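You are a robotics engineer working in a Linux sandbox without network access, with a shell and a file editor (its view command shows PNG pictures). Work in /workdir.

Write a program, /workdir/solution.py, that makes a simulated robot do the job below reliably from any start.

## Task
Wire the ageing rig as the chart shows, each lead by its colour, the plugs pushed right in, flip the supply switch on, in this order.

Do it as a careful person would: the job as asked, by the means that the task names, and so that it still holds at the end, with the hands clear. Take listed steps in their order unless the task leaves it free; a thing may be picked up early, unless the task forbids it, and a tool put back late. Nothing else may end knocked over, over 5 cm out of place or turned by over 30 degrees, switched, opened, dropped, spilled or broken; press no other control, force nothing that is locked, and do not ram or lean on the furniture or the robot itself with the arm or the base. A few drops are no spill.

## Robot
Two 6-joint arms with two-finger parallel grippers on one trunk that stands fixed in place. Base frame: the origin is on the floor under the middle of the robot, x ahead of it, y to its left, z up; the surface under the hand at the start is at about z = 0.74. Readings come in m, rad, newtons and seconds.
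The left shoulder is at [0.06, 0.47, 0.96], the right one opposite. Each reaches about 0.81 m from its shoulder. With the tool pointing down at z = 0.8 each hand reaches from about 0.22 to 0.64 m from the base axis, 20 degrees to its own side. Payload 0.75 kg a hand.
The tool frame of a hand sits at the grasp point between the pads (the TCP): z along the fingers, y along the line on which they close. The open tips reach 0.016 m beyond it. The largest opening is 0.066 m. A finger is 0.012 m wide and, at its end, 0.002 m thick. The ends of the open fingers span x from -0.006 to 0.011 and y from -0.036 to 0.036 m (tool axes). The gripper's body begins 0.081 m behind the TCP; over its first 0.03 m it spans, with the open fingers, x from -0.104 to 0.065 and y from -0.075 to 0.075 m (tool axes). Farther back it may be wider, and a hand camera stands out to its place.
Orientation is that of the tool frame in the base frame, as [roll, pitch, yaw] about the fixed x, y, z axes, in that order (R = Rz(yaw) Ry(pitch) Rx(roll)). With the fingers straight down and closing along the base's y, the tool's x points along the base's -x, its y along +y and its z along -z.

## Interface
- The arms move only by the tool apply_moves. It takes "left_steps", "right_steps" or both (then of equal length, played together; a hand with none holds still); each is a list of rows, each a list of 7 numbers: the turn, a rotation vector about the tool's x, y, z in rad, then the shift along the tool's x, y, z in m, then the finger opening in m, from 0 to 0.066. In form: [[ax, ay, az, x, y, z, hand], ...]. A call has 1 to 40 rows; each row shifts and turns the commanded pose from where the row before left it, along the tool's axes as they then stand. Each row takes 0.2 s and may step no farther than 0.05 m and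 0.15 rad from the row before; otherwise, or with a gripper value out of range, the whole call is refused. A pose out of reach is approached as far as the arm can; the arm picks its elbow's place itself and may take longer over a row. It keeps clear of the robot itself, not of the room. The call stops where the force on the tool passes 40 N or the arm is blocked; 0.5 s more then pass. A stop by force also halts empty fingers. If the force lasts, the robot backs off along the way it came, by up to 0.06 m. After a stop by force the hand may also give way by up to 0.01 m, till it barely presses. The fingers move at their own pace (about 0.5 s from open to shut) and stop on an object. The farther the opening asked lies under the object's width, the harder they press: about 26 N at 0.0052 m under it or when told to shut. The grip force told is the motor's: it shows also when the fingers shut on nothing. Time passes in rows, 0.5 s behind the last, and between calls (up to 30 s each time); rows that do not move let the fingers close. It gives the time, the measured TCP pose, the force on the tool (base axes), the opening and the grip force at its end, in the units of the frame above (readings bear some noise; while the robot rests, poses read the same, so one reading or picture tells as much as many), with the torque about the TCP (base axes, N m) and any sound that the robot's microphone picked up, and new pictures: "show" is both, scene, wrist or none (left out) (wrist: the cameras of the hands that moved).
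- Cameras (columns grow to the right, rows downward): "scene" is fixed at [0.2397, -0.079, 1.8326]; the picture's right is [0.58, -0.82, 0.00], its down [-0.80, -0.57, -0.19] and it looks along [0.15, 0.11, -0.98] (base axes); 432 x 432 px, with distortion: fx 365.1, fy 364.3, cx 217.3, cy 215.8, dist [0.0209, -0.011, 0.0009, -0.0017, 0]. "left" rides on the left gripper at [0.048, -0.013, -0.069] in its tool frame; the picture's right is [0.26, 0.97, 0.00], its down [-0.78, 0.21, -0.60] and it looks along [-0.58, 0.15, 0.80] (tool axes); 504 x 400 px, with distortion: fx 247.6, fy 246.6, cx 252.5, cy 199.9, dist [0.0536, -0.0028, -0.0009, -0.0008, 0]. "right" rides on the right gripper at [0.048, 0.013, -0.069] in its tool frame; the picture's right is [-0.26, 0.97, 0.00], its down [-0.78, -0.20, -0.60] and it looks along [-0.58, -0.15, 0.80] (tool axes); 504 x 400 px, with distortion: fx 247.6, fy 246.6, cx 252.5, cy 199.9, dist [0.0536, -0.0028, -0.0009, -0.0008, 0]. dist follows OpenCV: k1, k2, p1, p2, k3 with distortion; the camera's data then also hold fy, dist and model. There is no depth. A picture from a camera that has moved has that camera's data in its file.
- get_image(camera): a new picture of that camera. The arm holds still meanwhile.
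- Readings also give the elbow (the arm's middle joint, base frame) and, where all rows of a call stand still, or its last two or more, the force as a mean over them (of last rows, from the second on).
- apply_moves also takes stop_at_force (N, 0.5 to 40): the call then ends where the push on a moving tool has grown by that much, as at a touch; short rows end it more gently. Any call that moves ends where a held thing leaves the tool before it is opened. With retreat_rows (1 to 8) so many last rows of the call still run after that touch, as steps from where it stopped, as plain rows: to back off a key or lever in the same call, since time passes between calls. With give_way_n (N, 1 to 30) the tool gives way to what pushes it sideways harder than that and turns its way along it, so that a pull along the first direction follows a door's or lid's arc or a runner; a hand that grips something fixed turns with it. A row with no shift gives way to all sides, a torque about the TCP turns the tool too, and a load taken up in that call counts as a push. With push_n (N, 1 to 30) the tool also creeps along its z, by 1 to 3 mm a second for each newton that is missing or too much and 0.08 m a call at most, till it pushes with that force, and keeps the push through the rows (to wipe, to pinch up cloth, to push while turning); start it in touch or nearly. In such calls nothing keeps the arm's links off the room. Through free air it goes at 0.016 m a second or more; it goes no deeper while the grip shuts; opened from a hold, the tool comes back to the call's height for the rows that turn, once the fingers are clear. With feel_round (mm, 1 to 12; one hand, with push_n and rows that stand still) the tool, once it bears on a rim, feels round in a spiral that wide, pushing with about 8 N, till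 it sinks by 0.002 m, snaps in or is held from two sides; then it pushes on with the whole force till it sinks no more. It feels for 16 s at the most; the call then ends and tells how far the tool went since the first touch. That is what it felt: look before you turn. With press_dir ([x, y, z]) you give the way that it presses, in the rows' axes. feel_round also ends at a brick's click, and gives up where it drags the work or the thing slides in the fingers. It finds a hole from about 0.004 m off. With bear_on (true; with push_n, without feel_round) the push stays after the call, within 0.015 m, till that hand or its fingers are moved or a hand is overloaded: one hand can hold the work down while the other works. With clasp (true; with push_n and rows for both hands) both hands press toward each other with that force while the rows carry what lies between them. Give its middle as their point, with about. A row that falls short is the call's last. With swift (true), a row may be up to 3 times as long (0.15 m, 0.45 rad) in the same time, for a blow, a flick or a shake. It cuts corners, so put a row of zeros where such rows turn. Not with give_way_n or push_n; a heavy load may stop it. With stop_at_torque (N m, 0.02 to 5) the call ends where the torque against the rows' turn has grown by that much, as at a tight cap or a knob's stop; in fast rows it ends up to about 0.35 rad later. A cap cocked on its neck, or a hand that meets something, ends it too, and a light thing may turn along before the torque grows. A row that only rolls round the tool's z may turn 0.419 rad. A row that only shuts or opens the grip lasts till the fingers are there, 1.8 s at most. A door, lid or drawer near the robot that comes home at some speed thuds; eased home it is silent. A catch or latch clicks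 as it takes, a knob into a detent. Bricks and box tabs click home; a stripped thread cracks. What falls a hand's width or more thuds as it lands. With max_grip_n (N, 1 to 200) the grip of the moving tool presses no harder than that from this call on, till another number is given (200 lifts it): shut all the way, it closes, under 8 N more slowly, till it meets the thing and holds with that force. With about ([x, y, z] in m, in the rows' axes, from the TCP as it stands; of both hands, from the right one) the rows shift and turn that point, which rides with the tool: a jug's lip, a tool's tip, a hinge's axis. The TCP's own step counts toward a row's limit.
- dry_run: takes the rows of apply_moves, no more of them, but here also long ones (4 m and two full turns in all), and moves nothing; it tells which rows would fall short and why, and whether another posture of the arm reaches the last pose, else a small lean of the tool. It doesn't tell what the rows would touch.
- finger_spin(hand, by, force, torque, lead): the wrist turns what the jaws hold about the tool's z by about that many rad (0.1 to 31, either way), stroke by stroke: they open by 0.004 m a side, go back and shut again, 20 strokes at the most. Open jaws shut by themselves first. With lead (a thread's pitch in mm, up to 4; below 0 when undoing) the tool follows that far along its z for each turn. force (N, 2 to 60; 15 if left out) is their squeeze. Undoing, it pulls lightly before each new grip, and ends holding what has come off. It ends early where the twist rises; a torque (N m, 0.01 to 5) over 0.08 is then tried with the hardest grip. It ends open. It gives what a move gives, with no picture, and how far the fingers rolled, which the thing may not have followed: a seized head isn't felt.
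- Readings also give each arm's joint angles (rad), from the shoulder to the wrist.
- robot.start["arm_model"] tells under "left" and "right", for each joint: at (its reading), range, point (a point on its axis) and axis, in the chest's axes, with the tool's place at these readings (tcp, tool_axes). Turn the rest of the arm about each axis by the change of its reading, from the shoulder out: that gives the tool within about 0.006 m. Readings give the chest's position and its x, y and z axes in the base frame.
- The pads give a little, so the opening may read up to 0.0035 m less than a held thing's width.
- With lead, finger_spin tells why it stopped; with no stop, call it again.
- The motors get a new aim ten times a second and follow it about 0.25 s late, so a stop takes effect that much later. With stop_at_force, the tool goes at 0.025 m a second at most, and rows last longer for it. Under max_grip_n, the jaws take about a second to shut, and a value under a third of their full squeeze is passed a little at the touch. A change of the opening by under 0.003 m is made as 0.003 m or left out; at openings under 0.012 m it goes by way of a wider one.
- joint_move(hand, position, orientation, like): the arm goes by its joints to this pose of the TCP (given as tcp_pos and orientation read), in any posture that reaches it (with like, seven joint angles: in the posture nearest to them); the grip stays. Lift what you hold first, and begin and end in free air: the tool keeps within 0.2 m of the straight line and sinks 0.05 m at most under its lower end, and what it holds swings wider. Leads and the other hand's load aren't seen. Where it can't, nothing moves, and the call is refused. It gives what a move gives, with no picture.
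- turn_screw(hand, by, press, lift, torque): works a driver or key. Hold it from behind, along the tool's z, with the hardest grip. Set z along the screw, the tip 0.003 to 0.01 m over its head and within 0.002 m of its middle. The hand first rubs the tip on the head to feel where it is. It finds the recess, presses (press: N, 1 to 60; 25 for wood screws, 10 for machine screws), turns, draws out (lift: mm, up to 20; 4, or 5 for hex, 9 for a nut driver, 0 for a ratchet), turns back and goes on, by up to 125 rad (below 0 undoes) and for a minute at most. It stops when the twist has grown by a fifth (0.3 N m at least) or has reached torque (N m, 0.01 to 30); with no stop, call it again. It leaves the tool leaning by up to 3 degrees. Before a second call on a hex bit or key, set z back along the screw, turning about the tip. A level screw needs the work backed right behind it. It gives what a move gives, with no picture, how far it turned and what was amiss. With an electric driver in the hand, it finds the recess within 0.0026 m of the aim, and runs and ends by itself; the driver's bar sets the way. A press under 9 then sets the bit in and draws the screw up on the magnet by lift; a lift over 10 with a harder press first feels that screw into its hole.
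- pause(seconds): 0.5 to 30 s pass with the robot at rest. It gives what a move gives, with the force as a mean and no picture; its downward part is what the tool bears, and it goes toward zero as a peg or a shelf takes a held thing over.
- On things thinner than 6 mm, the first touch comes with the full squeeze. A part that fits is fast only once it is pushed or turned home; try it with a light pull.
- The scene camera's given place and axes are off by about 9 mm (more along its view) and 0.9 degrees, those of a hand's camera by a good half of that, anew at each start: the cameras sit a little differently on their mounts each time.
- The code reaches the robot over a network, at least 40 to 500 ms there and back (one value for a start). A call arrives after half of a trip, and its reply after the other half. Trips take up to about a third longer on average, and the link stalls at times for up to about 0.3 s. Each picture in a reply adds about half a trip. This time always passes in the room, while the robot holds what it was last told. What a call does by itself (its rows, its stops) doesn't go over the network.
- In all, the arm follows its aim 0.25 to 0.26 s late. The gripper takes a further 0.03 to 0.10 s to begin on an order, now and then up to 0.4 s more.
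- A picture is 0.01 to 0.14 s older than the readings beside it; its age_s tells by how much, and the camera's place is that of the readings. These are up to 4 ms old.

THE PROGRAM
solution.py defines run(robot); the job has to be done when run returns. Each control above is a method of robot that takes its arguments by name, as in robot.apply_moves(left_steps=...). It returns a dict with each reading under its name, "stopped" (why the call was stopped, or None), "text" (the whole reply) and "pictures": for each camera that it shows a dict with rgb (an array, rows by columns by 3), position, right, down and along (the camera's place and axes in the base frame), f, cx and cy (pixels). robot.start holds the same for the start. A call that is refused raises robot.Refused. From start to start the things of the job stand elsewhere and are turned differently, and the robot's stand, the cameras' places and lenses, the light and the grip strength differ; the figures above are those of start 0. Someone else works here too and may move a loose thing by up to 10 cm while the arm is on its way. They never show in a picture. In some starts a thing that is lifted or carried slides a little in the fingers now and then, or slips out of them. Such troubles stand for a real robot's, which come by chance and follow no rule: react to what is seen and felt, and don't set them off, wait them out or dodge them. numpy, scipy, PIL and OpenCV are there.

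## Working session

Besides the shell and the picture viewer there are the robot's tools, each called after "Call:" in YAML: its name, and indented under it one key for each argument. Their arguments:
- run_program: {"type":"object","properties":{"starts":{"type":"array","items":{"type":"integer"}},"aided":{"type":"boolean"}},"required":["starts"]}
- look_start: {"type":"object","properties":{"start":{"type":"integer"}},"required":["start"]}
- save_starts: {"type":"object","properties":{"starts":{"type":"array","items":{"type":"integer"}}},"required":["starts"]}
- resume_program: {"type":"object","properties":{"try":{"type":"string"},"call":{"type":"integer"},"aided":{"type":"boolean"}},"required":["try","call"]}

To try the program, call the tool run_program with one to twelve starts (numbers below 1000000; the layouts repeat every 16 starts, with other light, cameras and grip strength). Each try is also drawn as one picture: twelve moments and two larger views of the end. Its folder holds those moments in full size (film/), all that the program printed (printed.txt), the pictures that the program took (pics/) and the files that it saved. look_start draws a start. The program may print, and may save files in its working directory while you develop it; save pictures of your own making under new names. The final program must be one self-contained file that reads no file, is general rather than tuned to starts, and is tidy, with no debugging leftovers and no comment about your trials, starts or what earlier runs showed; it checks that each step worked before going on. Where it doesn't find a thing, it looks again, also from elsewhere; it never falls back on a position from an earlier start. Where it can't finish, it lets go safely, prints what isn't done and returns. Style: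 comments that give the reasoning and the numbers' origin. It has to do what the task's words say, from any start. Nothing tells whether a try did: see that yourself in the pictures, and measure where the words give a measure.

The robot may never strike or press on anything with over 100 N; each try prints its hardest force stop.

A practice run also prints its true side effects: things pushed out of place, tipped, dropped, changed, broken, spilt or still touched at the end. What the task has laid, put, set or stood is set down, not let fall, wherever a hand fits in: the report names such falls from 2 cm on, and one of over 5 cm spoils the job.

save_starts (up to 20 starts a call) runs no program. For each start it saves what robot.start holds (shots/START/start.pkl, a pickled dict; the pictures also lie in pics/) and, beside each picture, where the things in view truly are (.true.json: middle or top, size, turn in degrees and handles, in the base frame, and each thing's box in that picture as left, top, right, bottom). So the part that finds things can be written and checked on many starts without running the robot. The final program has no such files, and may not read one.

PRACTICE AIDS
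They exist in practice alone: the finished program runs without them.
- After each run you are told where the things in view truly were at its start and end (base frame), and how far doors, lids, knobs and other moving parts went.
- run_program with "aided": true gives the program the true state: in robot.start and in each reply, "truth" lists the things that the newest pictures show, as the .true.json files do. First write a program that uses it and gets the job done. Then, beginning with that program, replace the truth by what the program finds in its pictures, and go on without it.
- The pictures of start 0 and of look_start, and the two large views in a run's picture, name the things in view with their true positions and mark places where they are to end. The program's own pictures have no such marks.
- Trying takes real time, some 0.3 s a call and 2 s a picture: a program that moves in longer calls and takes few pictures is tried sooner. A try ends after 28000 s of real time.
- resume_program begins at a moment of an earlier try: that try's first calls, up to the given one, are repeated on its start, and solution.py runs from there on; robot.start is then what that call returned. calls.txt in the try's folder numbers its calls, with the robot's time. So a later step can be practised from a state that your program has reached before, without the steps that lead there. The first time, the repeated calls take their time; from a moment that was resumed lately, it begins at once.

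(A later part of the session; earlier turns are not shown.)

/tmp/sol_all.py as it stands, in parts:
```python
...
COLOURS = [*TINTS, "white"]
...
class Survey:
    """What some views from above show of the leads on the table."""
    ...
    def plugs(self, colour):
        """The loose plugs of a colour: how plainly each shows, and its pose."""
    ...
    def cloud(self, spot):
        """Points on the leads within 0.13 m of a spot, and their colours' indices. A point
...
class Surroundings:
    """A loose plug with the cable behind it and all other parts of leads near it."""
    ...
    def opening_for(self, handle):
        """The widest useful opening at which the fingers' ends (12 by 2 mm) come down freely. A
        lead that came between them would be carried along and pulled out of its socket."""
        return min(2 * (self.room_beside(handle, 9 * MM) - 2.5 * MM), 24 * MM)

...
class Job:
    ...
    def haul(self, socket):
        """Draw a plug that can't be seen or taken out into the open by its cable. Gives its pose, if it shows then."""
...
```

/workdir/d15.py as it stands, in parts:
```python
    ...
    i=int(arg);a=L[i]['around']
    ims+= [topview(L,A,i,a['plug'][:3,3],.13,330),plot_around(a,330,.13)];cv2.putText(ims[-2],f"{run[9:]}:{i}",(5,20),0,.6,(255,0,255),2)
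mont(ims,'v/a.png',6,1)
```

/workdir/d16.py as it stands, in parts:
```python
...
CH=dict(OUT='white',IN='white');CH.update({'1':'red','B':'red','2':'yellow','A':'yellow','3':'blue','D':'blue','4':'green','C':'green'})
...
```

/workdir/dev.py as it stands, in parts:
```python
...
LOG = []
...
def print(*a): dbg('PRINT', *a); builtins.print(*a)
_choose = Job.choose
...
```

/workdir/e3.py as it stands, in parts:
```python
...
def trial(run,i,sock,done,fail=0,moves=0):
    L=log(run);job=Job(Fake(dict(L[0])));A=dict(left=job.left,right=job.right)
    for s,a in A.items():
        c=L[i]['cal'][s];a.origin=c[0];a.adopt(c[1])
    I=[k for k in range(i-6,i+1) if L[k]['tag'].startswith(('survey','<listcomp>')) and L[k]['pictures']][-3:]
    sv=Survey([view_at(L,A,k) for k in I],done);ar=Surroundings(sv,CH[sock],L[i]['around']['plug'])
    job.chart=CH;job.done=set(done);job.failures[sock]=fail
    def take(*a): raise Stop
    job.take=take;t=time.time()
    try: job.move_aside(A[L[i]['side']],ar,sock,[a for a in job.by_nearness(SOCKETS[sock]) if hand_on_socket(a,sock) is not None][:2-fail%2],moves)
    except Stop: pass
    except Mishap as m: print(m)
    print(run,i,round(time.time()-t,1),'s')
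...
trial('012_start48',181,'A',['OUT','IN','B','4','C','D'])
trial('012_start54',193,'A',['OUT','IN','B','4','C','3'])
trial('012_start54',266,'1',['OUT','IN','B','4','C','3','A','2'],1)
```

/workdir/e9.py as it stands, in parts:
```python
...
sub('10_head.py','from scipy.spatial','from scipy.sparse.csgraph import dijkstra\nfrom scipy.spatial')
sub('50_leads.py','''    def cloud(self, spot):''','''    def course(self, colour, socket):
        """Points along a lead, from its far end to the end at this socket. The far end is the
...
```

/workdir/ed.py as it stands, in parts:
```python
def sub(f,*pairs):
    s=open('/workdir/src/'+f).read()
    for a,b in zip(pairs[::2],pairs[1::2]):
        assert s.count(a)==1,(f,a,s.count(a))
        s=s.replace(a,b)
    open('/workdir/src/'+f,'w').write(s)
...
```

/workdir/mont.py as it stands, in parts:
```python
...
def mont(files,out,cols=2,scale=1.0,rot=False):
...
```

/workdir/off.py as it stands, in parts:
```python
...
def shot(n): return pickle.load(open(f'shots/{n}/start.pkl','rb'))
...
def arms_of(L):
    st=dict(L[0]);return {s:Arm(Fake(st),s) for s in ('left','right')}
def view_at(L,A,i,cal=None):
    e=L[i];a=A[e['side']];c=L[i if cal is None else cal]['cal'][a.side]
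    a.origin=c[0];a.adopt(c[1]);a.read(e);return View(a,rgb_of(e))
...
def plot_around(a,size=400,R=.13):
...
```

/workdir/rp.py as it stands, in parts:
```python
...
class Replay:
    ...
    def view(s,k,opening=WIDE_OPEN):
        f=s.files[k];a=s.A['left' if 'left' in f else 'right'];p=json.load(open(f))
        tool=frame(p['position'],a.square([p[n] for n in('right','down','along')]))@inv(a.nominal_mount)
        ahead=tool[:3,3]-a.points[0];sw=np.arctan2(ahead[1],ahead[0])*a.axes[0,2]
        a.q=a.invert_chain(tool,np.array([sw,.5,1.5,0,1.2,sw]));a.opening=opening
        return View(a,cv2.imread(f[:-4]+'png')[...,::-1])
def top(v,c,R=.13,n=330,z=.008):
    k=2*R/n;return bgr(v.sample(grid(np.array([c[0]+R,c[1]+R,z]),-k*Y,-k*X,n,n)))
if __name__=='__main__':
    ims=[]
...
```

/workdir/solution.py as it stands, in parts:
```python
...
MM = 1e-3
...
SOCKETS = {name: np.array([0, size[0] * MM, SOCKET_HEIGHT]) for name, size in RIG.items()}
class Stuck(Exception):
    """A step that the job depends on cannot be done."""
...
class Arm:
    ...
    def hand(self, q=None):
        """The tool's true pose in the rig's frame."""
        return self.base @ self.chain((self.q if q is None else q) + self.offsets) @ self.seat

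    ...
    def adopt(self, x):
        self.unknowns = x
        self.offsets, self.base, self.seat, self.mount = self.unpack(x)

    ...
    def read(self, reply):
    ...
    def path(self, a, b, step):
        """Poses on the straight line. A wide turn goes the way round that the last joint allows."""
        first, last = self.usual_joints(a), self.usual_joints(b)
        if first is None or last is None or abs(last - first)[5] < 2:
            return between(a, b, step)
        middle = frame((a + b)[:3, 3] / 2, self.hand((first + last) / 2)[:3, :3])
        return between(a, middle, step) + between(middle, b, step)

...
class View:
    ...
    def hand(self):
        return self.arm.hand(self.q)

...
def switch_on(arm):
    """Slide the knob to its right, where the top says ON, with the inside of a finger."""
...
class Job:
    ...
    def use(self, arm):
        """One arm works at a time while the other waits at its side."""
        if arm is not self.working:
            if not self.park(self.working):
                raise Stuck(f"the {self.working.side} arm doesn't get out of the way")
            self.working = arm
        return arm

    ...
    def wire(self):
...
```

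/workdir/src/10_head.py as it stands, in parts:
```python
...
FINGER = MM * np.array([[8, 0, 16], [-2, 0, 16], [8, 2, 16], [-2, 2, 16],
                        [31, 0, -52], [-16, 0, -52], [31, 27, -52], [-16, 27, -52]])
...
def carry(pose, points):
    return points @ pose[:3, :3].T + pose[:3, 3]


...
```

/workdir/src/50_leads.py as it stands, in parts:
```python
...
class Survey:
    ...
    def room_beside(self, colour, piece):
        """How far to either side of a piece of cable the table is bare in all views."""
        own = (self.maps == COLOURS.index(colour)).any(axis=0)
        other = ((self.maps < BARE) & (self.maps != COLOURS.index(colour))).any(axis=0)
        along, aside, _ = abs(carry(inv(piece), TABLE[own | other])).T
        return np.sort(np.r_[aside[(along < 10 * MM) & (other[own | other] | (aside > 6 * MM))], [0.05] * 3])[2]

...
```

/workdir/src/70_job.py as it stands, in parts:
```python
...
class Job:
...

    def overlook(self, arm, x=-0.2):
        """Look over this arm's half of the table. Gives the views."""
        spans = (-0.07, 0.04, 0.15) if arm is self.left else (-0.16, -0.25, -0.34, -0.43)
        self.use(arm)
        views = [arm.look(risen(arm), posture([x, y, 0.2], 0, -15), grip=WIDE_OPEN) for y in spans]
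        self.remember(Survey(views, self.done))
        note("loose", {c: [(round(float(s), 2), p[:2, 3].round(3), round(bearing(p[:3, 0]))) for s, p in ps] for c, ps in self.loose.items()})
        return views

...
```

View /workdir/v/a.png

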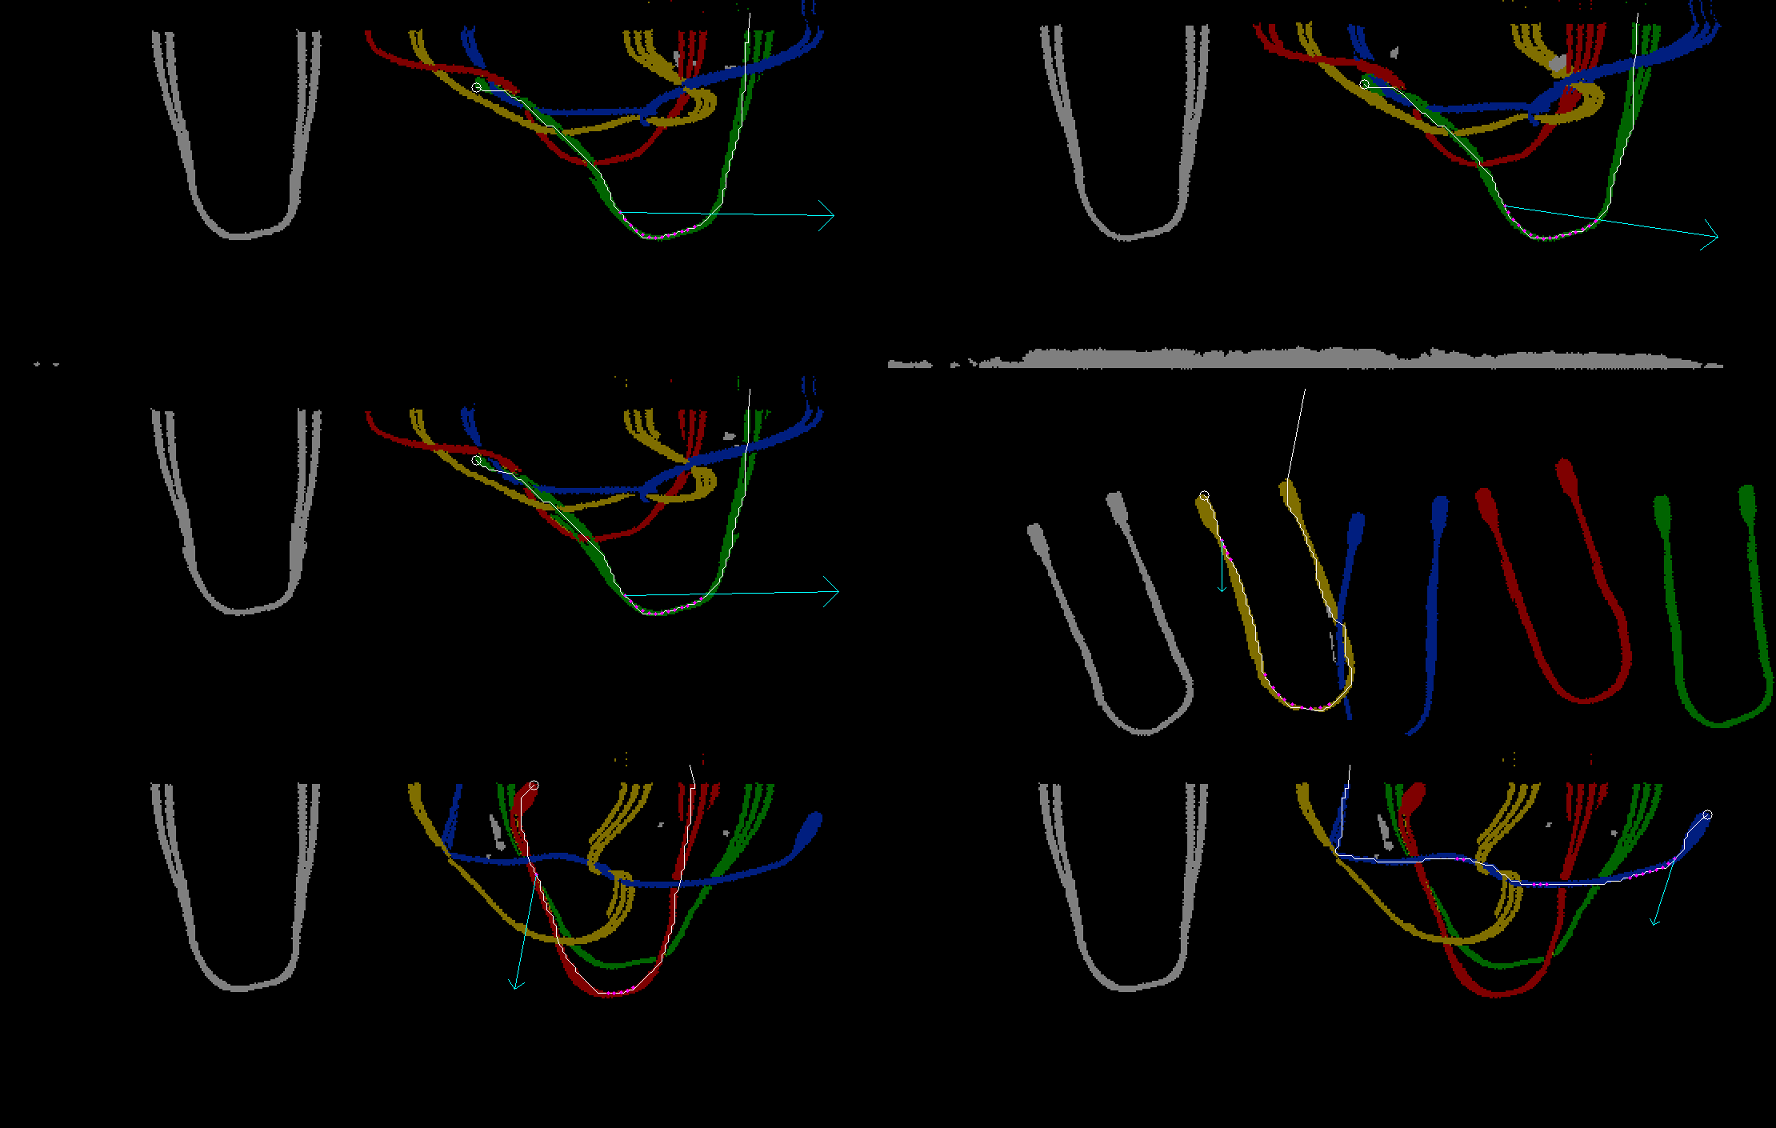

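```bash
cd /workdir && python3 - <<'E'
from ed import *
sub('50_leads.py','''        """How far to either side of a piece of cable the table is bare in all views."""''','''        """How far to either side of a piece of cable the table is bare in all views. It has to be
        so over 36 mm, since on a shorter stretch another cable may hide right under this one."""''','(along < 10 * MM)','(along < 18 * MM)')
E
python3 e10.py
cat > mkres.py <<'E'
"""mkres.py RUN open-sockets failures : dev build that goes on from a moment of RUN"""
from rp import *
import base64,subprocess
run,opens,fails=sys.argv[1],sys.argv[2].split(','),int(sys.argv[3])
if os.path.exists(f'runs/{run}/log.pkl'):
    L=log(run);st=dict(L[0]);cal={k:v[:2] for k,v in L[-1]['cal'].items()}
else:
    Replay(run);st=shot(int(run.split('start')[1]));cal=pickle.load(open(f'runs/{run}/cal.pkl','rb'))
st['pictures']={k:{a:b for a,b in v.items() if a!='rgb'} for k,v in st['pictures'].items()}
subprocess.run(['./build.sh','dev'])
open('solution.py','a').write(f'''
import base64
_st,_cal=pickle.loads(base64.b64decode({base64.b64encode(pickle.dumps((st,cal)))!r}))
_jinit=Job.__init__
def _jinit2(self,robot):
    now=robot.start;robot.start=_st;_jinit(self,robot)
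    for a in self.arms: a.origin=_cal[a.side][0];a.adopt(_cal[a.side][1]);a.read(now)
    self.working=min(self.arms,key=lambda a:a.hand()[2,3])
    self.chart={CH!r};self.done=set(SOCKETS)-set({opens!r})
    for s in {opens!r}: self.failures[s]={fails}
def _jrun(self):
    self.wire();switch_on(self.use(self.left))
Job.__init__=_jinit2;Job.run=_jrun
def _choose3(self):
    if LOG[-1]['clock'] > LOG[0]['clock']+600: raise Stuck('dev time cap')
    return _choose(self)
Job.choose=_choose3
''')
E
python3 mkres.py 013_start74 4 1; tail -2 runs/013_start74/calls.txt
```

```text
4 right 0.024 [-0.187  -0.2867  0.0065] 37 [-0.19   -0.4867  0.0065] 81 hand 31 0.5 s
4 right 0.024 [-0.187  -0.287   0.0065] 32 [-0.21   -0.487   0.0065] 76 hand 38 0.5 s
4 right 0.024 [-0.193  -0.291   0.0065] 41 [-0.19   -0.491   0.0065] 83 hand 35 0.4 s
A left 0.024 [-0.148  -0.0203  0.0065] 27 [-0.21   -0.0003  0.0065] -1 hand 27 0.4 s
1 right 0.024 [-0.2137 -0.275   0.0065] 83 [-0.15   -0.475   0.0065] 104 hand 83 0.4 s
D right 0.024 [-0.0877 -0.4427  0.0065] -45 [-0.15   -0.4227  0.0065] -28 hand -45 0.4 s
1574 solution.py
340 570.0 s apply_moves
341 571.6 s apply_moves
```

Call:
resume_program:
  try: "013_start74"
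  call: 341
  aided: true

```text
start 74: the program ran to its end; ended at 734 s after 99 calls; force stops 2, the hardest at 40 N; side effects: none; picture: runs/015_start74/film.png
truly, at the start (base frame, m): white lead middle [0.288, 0.175, 0.743]; white plug middle [0.387, 0.257, 0.746], turned -68.0 degrees; white plug middle [0.417, 0.183, 0.746], turned -68.0 degrees; red lead middle [0.318, -0.242, 0.743]; red plug middle [0.419, -0.162, 0.746], turned -70.0 degrees; red plug middle [0.447, -0.238, 0.746], turned -70.0 degrees; yellow lead middle [0.307, 0.02, 0.744]; yellow plug middle [0.415, 0.1, 0.746], turned -66.0 degrees; yellow plug middle [0.429, 0.022, 0.746], turned -68.0 degrees; blue lead middle [0.283, -0.071, 0.744]; blue plug middle [0.397, -0.04, 0.747], turned -101.0 degrees; blue plug middle [0.412, -0.118, 0.746], turned -95.0 degrees; green lead middle [0.297, -0.383, 0.743]; green plug middle [0.413, -0.327, 0.746], turned -83.0 degrees; green plug middle [0.423, -0.407, 0.746], turned -83.0 degrees; supply switch middle [0.574, 0.248, 0.818], slid to 0.0 (shut 0.0, open 0.016)
truly, at the end (base frame, m): white lead middle [0.398, 0.17, 0.758]; white plug middle [0.517, 0.24, 0.776], turned -90.0 degrees; white plug middle [0.517, 0.105, 0.776], turned -90.0 degrees; red lead middle [0.441, -0.122, 0.76]; red plug middle [0.516, 0.05, 0.776], turned -88.0 degrees; red plug middle [0.516, -0.247, 0.775], turned -90.0 degrees; yellow lead middle [0.441, -0.143, 0.761]; yellow plug middle [0.517, 0.008, 0.776], turned -89.0 degrees; blue lead middle [0.444, -0.194, 0.766]; blue plug middle [0.516, -0.034, 0.776], turned -86.0 degrees; blue plug middle [0.516, -0.358, 0.776], turned 85.0 degrees; green lead middle [0.406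, -0.192, 0.757]; green plug middle [0.516, -0.303, 0.775], turned -89.0 degrees; supply switch middle [0.574, 0.232, 0.818], slid to 0.016 (shut 0.0, open 0.016); puck light middle [0.405, 0.435, 0.748], turned -90.0 degrees
truly, parts that move: supply switch slides from 0 (shut) to 16 (open) mm: 0 at the start, 0 to 16 on the way, 16 at the end
All five leads are in as the chart shows, and the supply is on.
```

```bash
cd /workdir; grep -v -E " (push|enter) " runs/015_start74/out.txt | cut -c1-170 | head -40; python3 mkres.py 013_start73 1 2; ls runs | tail -4
```

```text
4 t580 loose {'red': [], 'yellow': [], 'green': [], 'blue': [], 'white': []}
8 t588 loose {'red': [], 'yellow': [], 'green': [], 'blue': [], 'white': []}
11 t594 loose {'red': [], 'yellow': [], 'green': [], 'blue': [], 'white': []}
16 t604 loose {'red': [], 'yellow': [], 'green': [], 'blue': [], 'white': []}
16 t604 haul 4 right 0.024 [-0.181 -0.282  0.007] 32.0054 [-0.23  -0.462  0.007] 67.6021
32 t630 loose {'red': [], 'yellow': [], 'green': [(1.45, array([-0.132, -0.329]), 42)], 'blue': [], 'white': []}
35 t636 connect 4 right [-0.133 -0.329  0.007] 43.6011 1 0.0031 18
35 t636 aside (0.0007, 0.006) 0.024 [-0.024 -0.023  0.     0.     0.     0.029] [-0.16  -0.35   0.007] 45.0
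36 t640 take 0.4978 [ 0.3  2.7  0.   0.   0.  18.3]
40 t645 down [ 1.5 -0.2  1.7  2.5 -0.2 -6.2] [-10.5  -6.7  15.3]
50 t660 connect 4 right [-0.159 -0.349  0.007] 45.1848 1 0.024 18
51 t663 take 0.5906 [-0.3  0.8  0.   0.   0.  -1.2]
54 t666 down [ 0.1  0.5  0.3  5.1  4.6 -3.5] [-9.7 -6.6 14.2]
58 t673 hold 0.6004 [ 1.1 -0.   0.7 -0.   0.   7.1] 0.0114
67   !! 683.6 None ['heard: snap', 'stops so far: 2, the hardest at 40 N']
71 t689 standing 4 0.5825 -2.0073
71 t689 nose 4 -0.1287
72 t692 standing D 0.4896 -1.5456
72 t692 nose D 0.2033
73 t694 standing C 0.488 -1.8522
73 t694 nose C 0.1884
74 t695 standing B 0.482 -1.9426
74 t695 nose B 0.1786
75 t697 standing A 0.4372 -2.1175
75 t697 nose A -0.0697
76 t699 standing 4 0.573 -2.1175
76 t699 nose 4 -0.3065
77 t701 standing 3 0.3323 -2.1878
77 t701 nose 3 -0.1036
79 t707 standing 2 0.5166 -1.6977
79 t707 nose 2 0.3816
80 t709 standing 1 0.5737 -1.6142
80 t709 nose 1 0.0579
81 t711 standing IN 0.5897 -0.7384
81 t711 nose IN -0.0609
82 t713 standing OUT 0.5321 -0.9192
82 t713 nose OUT -0.1935
83 t715 knob [489.8]
83 t715 knob [0.043 0.144 0.08 ]
91   !! 723.3 None ['heard: click', 'stops so far: 2, the hardest at 40 N']
1574 solution.py
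013_start73
013_start74
013_start75
015_start74
```

Call:
resume_program:
  try: "013_start73"
  call: 390
  aided: true

```text
start 73: the program ran to its end; ended at 1371 s after 212 calls; force stops 1, the hardest at 40 N; side effects: none; picture: runs/016_start73/film.png
truly, at the start (base frame, m): white lead middle [0.297, 0.273, 0.743]; white plug middle [0.425, 0.261, 0.746], turned -114.0 degrees; white plug middle [0.393, 0.187, 0.746], turned -114.0 degrees; red lead middle [0.358, -0.231, 0.743]; red plug middle [0.471, -0.17, 0.746], turned -79.0 degrees; red plug middle [0.485, -0.248, 0.746], turned -79.0 degrees; yellow lead middle [0.302, 0.006, 0.744]; yellow plug middle [0.39, 0.098, 0.746], turned -62.0 degrees; yellow plug middle [0.43, 0.028, 0.746], turned -64.0 degrees; blue lead middle [0.27, -0.045, 0.743]; blue plug middle [0.398, -0.037, 0.747], turned -105.0 degrees; blue plug middle [0.378, -0.114, 0.746], turned -105.0 degrees; green lead middle [0.31, -0.382, 0.743]; green plug middle [0.399, -0.289, 0.746], turned -62.0 degrees; green plug middle [0.437, -0.36, 0.746], turned -62.0 degrees; supply switch middle [0.574, 0.248, 0.818], slid to 0.0 (shut 0.0, open 0.016)
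truly, at the end (base frame, m): white lead middle [0.398, 0.17, 0.757]; white plug middle [0.517, 0.24, 0.776], turned -90.0 degrees; white plug middle [0.517, 0.105, 0.775], turned -90.0 degrees; red lead middle [0.43, -0.097, 0.764]; red plug middle [0.517, 0.05, 0.776], turned 92.0 degrees; red plug middle [0.516, -0.247, 0.776], turned -89.0 degrees; yellow lead middle [0.417, -0.092, 0.774]; yellow plug middle [0.517, 0.009, 0.776], turned -89.0 degrees; yellow plug middle [0.516, -0.19, 0.776], turned -93.0 degrees; blue lead middle [0.444, -0.177, 0.772]; blue plug middle [0.517, -0.033, 0.776], turned -90.0 degrees; blue plug middle [0.516, -0.358, 0.776], turned -94.0 degrees; green lead middle [0.407, -0.188, 0.755]; green plug middle [0.517, -0.075, 0.776], turned -90.0 degrees; green plug middle [0.517, -0.303, 0.776], turned -90.0 degrees; supply switch middle [0.574, 0.232, 0.818], slid to 0.016 (shut 0.0, open 0.016)
truly, parts that move: supply switch slides from 0 (shut) to 16 (open) mm: 0 at the start, 0 to 16 on the way, 16 at the end; brown kit box right front ear turns from 90 (shut) to 0 (open) degrees: -0 at the start, -0 to -0 on the way, -0 at the end; brown kit box right side turns from 90 (shut) to 0 (open) degrees: -0 at the start, -0 to -0 on the way, -0 at the end; brown kit box right back ear turns from 90 (shut) to 0 (open) degrees: 0 at the start, 0 to 0 on the way, 0 at the end
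red lead to 1: no free grip on the plug or its cable is within reach
red lead to 1: a move fell short (stopped in row 1 (right hand): the force on the tool passed its limit at 40 N (the readings are from after the stop); the commanded pose is now the measured one)
red lead to 1: the fingers shut to 0.0 mm
red lead to 1: a move fell short (out of reach)
All five leads are in as the chart shows, and the supply is on.
```

```bash
cd /workdir
grep -v -E " (push|enter|standing|nose|order) " runs/016_start73/out.txt | cut -c1-150 | sed "s/'yellow.*//" | head -60; python3 - <<'E'
from rp import *
L=log('016_start73');A=arms_of([shot(73)]);ims=[]
for i,e in enumerate(L):
    if 'around' in e or (e['tag'].startswith('overlook') and e['side']=='right' and e['pictures'] and not L[i-1]['pictures']):
        k=i-1 if 'around' in e and L[i-1]['pictures'] else i
        ims.append(top(view_at(L,A,k),(-.12,-.28),.17,400));cv2.putText(ims[-1],str(i),(5,20),0,.6,(255,0,255),2)
mont(ims,'v/a.png',4,1)
E
```

```text
4 t853 loose {'red': [(1.29, array([-0.032, -0.198]), -35)], 
8 t864 loose {'red': [(1.29, array([-0.032, -0.198]), -35)], 
11 t872 loose {'red': [(1.29, array([-0.032, -0.198]), -35)], 
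16 t885 loose {'red': [(1.22, array([-0.031, -0.198]), -35)], 
16 t885 haul 1 right 0.0201 [-0.199 -0.25   0.007] 36.8699 [-0.19  -0.45   0.007] 84.1375
31 t918 loose {'red': [(1.29, array([-0.135, -0.28 ]), 64)], 
34 t927 connect 1 right [-0.136 -0.28   0.007] 59.5196 1 -0.0046 0
34 PRINT red lead to 1: no free grip on the plug or its cable is within reach
37 t936 connect 1 right [-0.136 -0.28   0.007] 59.4632 1 -0.0046 0
37 t936 aside (0.0095, 0.0135) 0.017 [0. 0. 0. 0. 0. 0.] [-0.115 -0.245  0.007] 60.0
38 t942 take 0.3737 [ -0.1   0.6   0.    0.    0.  -12.7]
41   !! 946.5 stopped in row 1 (right hand): the force on the tool passed its limit at 40 N (the readings are from after the stop); the commanded pose
41 PRINT red lead to 1: a move fell short (stopped in row 1 (right hand): the force on the tool passed its limit at 40 N (the readings are from after 
45 t958 loose {'red': [(1.22, array([-0.114, -0.288]), 38)], 
49 t969 loose {'red': [(1.22, array([-0.114, -0.288]), 38)], 
49 t969 haul 1 right 0.024 [-0.182 -0.362  0.007] 63.4349 [-0.23  -0.462  0.007] 64.0004
56 PRINT red lead to 1: the fingers shut to 0.0 mm
61 t996 connect 1 right [-0.114 -0.288  0.007] 42.8187 1 -0.0048 0
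61 t996 aside (0.0095, 0.0135) 0.017 [0. 0. 0. 0. 0. 0.] [-0.115 -0.2    0.007] -15.0
62 t1015 take 0.3882 [  1.5   3.1   0.    0.    0.  -97.4]
66 t1021 down [-0.1 -0.7 -0.4 -0.7  0.2 -2.2] [-4.9 -3.5  6.5]
69 PRINT red lead to 1: a move fell short (out of reach)
75 t1041 loose {'red': [(1.35, array([-0.122, -0.185]), 29)], 
79 t1052 loose {'red': [(1.35, array([-0.122, -0.185]), 29)], 
79 t1052 haul 1 right 0.024 [-0.235 -0.35   0.007] 122.0054 [-0.15  -0.53   0.007] 116.3303
95 t1090 loose {'red': [(1.43, array([-0.187, -0.35 ]), 92)], 
98 t1099 connect 1 right [-0.187 -0.348  0.007] 89.154 1 0.0168 18
98 t1099 aside (0.0007, 0.006) 0.024 [ 0.001 -0.034  0.     0.     0.     0.135] [-0.145 -0.11   0.007] 60.0
99 t1124 take 0.4684 [-0.3  0.5  0.   0.   0.  18.2]
103 t1130 down [ 0.1  0.8  0.   2.5 -1.3 -1.8] [3.5 1.2 1.5]
114 t1156 connect 1 left [-0.138 -0.123  0.007] 87.7437 1 -0.0003 18
114 t1156 aside (0.0007, 0.006) 0.0151 [-0.007 -0.033  0.     0.     0.    -0.406] [-0.13  -0.08   0.007] 75.0
115 t1162 take 0.3503 [ -1.1   0.4   0.    0.    0.  -55.2]
119 t1168 down [ 0.7 -0.   1.2  0.1 -3.   3.3] [-5.  11.8  6.7]
129 t1188 connect 1 left [-0.131 -0.099  0.007] 112.1607 1 0.0199 0
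129 t1188 aside (0.0095, 0.0135) 0.0199 [0. 0. 0. 0. 0. 0.] [-0.1   -0.05   0.007] 75.0
130 t1196 take 0.6146 [-0.5 -1.2  0.   0.   0.   2.9]
133 t1201 down [-0.5 -0.4 -0.5 -1.1 -0.3 -2. ] [-9.7 12.   4.6]
143 t1223 connect 1 left [-0.097 -0.065  0.007] 104.2158 1 0.024 7
143 t1223 aside (0.0095, 0.0135) 0.024 [0. 0. 0. 0. 0. 0.] [-0.07  -0.035  0.007] 75.0
144 t1229 take 0.6432 [-0.5 -1.2  0.   0.   0.   1.5]
148 t1235 down [ 0.4 -0.1 -0.5  0.9  1.5 -0.4] [ 0.  -1.1  4. ]
159 t1260 connect 1 right [-0.069 -0.057  0.007] 100.2718 1 0.024 18
160 t1266 take 0.6082 [-0.4  0.6  0.   0.   0.   5.3]
164 t1272 down [ 0.2 -1.5 -0.7 -4.4  3.5  0.5] [ 9.2  9.2 -6.4]
168 t1282 hold 0.6223 [-0.  -0.3  0.8  0.   4.3 -7.4] 0.0116
179   !! 1302.1 None ['heard: snap', 'stops so far: 1, the hardest at 40 N']
195 t1344 knob [495.2]
195 t1344 knob [0.042 0.143 0.08 ]
204   !! 1357.1 None ['heard: click', 'stops so far: 1, the hardest at 40 N']
211 t1368 knob [474.2]
211 t1368 knob [0.042 0.127 0.08 ]
211 PRINT All five leads are in as the chart shows, and the supply is on.
```

View /workdir/v/a.png

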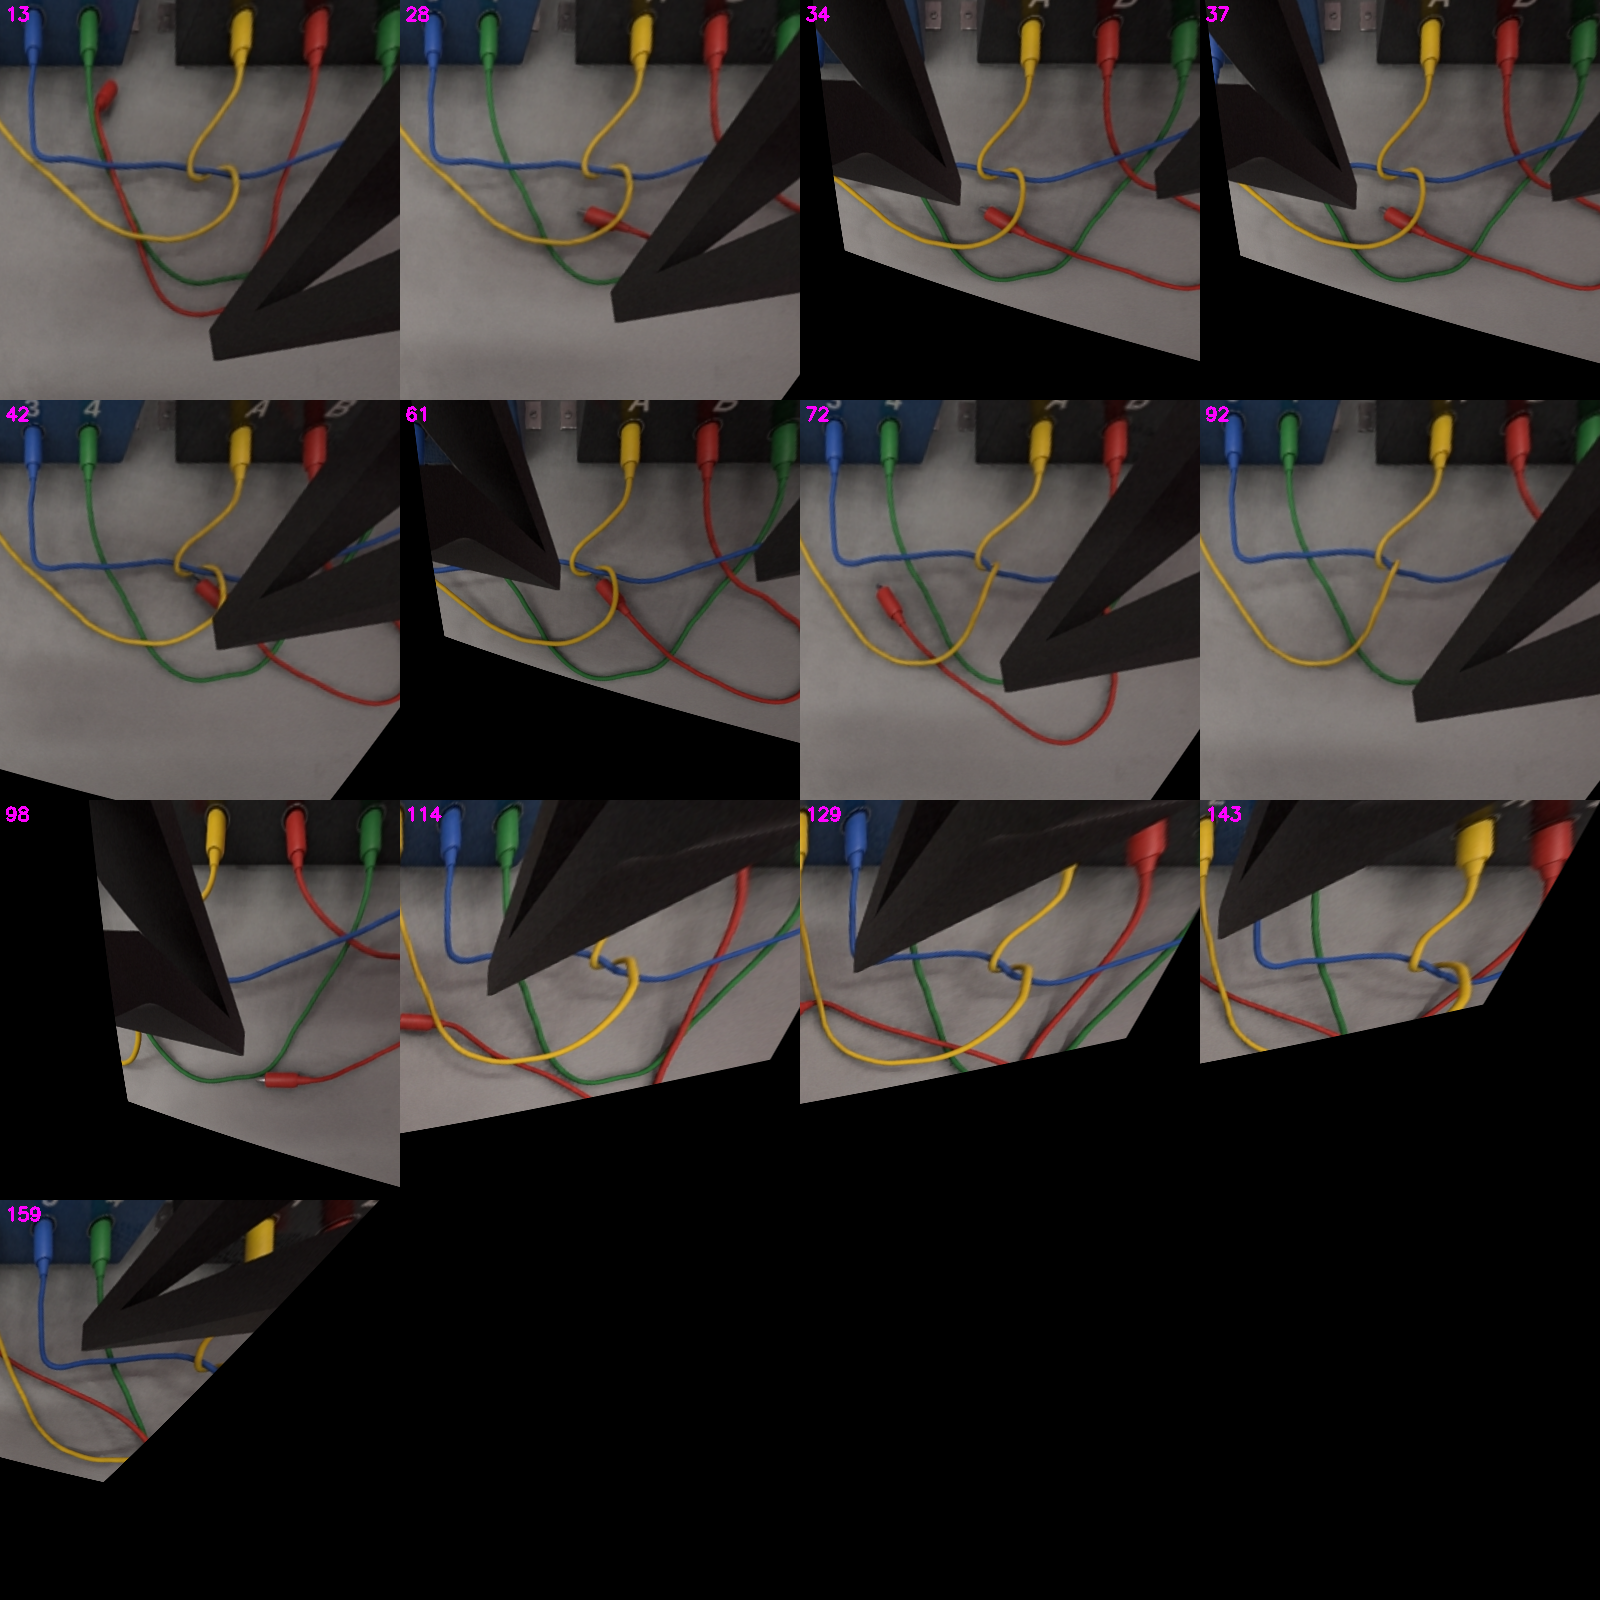

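```bash
cd /workdir && cat > e11.py <<'E'
from rp import *
def cases():
    for run,i,sock in(('016_start73',34,'1'),('016_start73',61,'1'),('016_start73',129,'1'),('012_start54',282,'1'),('012_start54',389,'1'),('012_start54',236,'1'),('012_start62',324,'1'),('012_start62',269,'1'),('011_start40',156,'2')):
        L=log(run);A=arms_of([shot(73)] if '73' in run else L)
        I=[k for k in range(i-6,i+1) if L[k]['tag'].startswith(('survey','<listcomp>')) and L[k]['pictures']][-3:]
        yield f"{run[9:]}:{i}",Survey([view_at(L,A,k) for k in I],[]),CH[sock],L[i]['around']['plug']
    for run,ks,sock in(('013_start73',(441,442,443),'1'),('013_start74',(311,312,314),'4'),('013_start74',(216,217,218),'1')):
        R=Replay(run);sv=Survey([R.view(k) for k in ks],set(SOCKETS)-{sock});yield f"{run[9:]}:{ks[0]}",sv,CH[sock],sv.plugs(CH[sock])[0][1]
if __name__=='__main__':
  ims=[]
  for name,sv,col,p in cases():
    c=p[:3,3];im=top(sv.sights[1].view,c,.11,320);cv2.putText(im,name,(5,20),0,.6,(255,0,255),2)
    a=Surroundings(sv,col,p)
    for t in a.tail: cv2.circle(im,(int(160-(t[1,3]-c[1])*160/.11),int(160-(t[0,3]-c[0])*160/.11)),2,(0,255,0) if a.opening_for(t)>.013 else (255,255,255))
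    pts,idx=sv.cloud(c);ims+=[im,plot_around(dict(plug=p,tail=a.tail,others=pts[idx==COLOURS.index(col)]),320,.11)]
  mont(ims,'v/a.png',6,1)
E
python3 e11.py; python3 - <<'E'
from rp import *
L=log('016_start73');A=arms_of([shot(73)]);a=A['right']
for i in list(range(17,25))+list(range(50,58)):
    c=L[i]['cal']['right'];a.origin=c[0];a.adopt(c[1]);a.read(L[i]);h=a.hand()
    e=carry(h,np.r_[FINGER[:2]+a.opening/2*Y,FINGER[:2]-a.opening/2*Y])
    print(i,L[i]['tag'],e.mean(0),round(e[:,2].min()*1e3,1),a.opening,a.force)
E
```

```text
17 go<haul [-0.2008 -0.2536  0.056 ] 55.3 0.0201 [-5.3 -7.3  2.6]
18 go<lower [-0.1979 -0.2505  0.0191] 18.4 0.0201 [0.5 1.2 4.1]
19 go<lower [-0.1993 -0.2491  0.0079] 7.2 0.0201 [2.  2.1 4.3]
20 go<lower [-0.2001 -0.2505  0.0004] -0.3 0.0201 [1.  2.5 8.7]
21 shut<haul [-0.1993 -0.2511  0.0005] -0.2 0.0027 [-4.4 -4.4  0. ]
22 go<haul [-0.1983 -0.2492  0.0227] 22.0 0.0027 [ 0.6  0.3 -6.8]
23 go<lay_down [-0.193  -0.4455  0.0251] 24.3 0.0027 [ 6.9  3.8 -7.1]
24 go<lay_down [-0.1906 -0.4517  0.0041] 3.4 0.0027 [-6.  -1.9  4.7]
50 <genexpr><park [-0.2699 -0.4355  0.2264] 225.1 0.066 [ 5.2  2.4 -1.1]
51 go<haul [-0.1847 -0.3641  0.0605] 55.7 0.0238 [-7.3 -3.   3.9]
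52 go<lower [-0.1831 -0.363   0.022 ] 17.0 0.0238 [ 1.1 -0.6  4.9]
53 go<lower [-0.1831 -0.3626  0.0104] 5.5 0.0238 [-0.8 -0.5  4.4]
54 go<lower [-0.1812 -0.3623  0.0057] 0.8 0.0238 [-5.7 -2.5  5. ]
55 go<lower [-0.1801 -0.3623  0.0054] 0.6 0.0235 [-7.7 -3.9  5. ]
56 shut<haul [-0.1789 -0.362   0.0053] 3.5 0.0 [ 2.1  0.7 -0.1]
57 let_go<attempt [-0.1786 -0.3616  0.0055] 1.9 0.0139 [1.2 0.  1.7]
```

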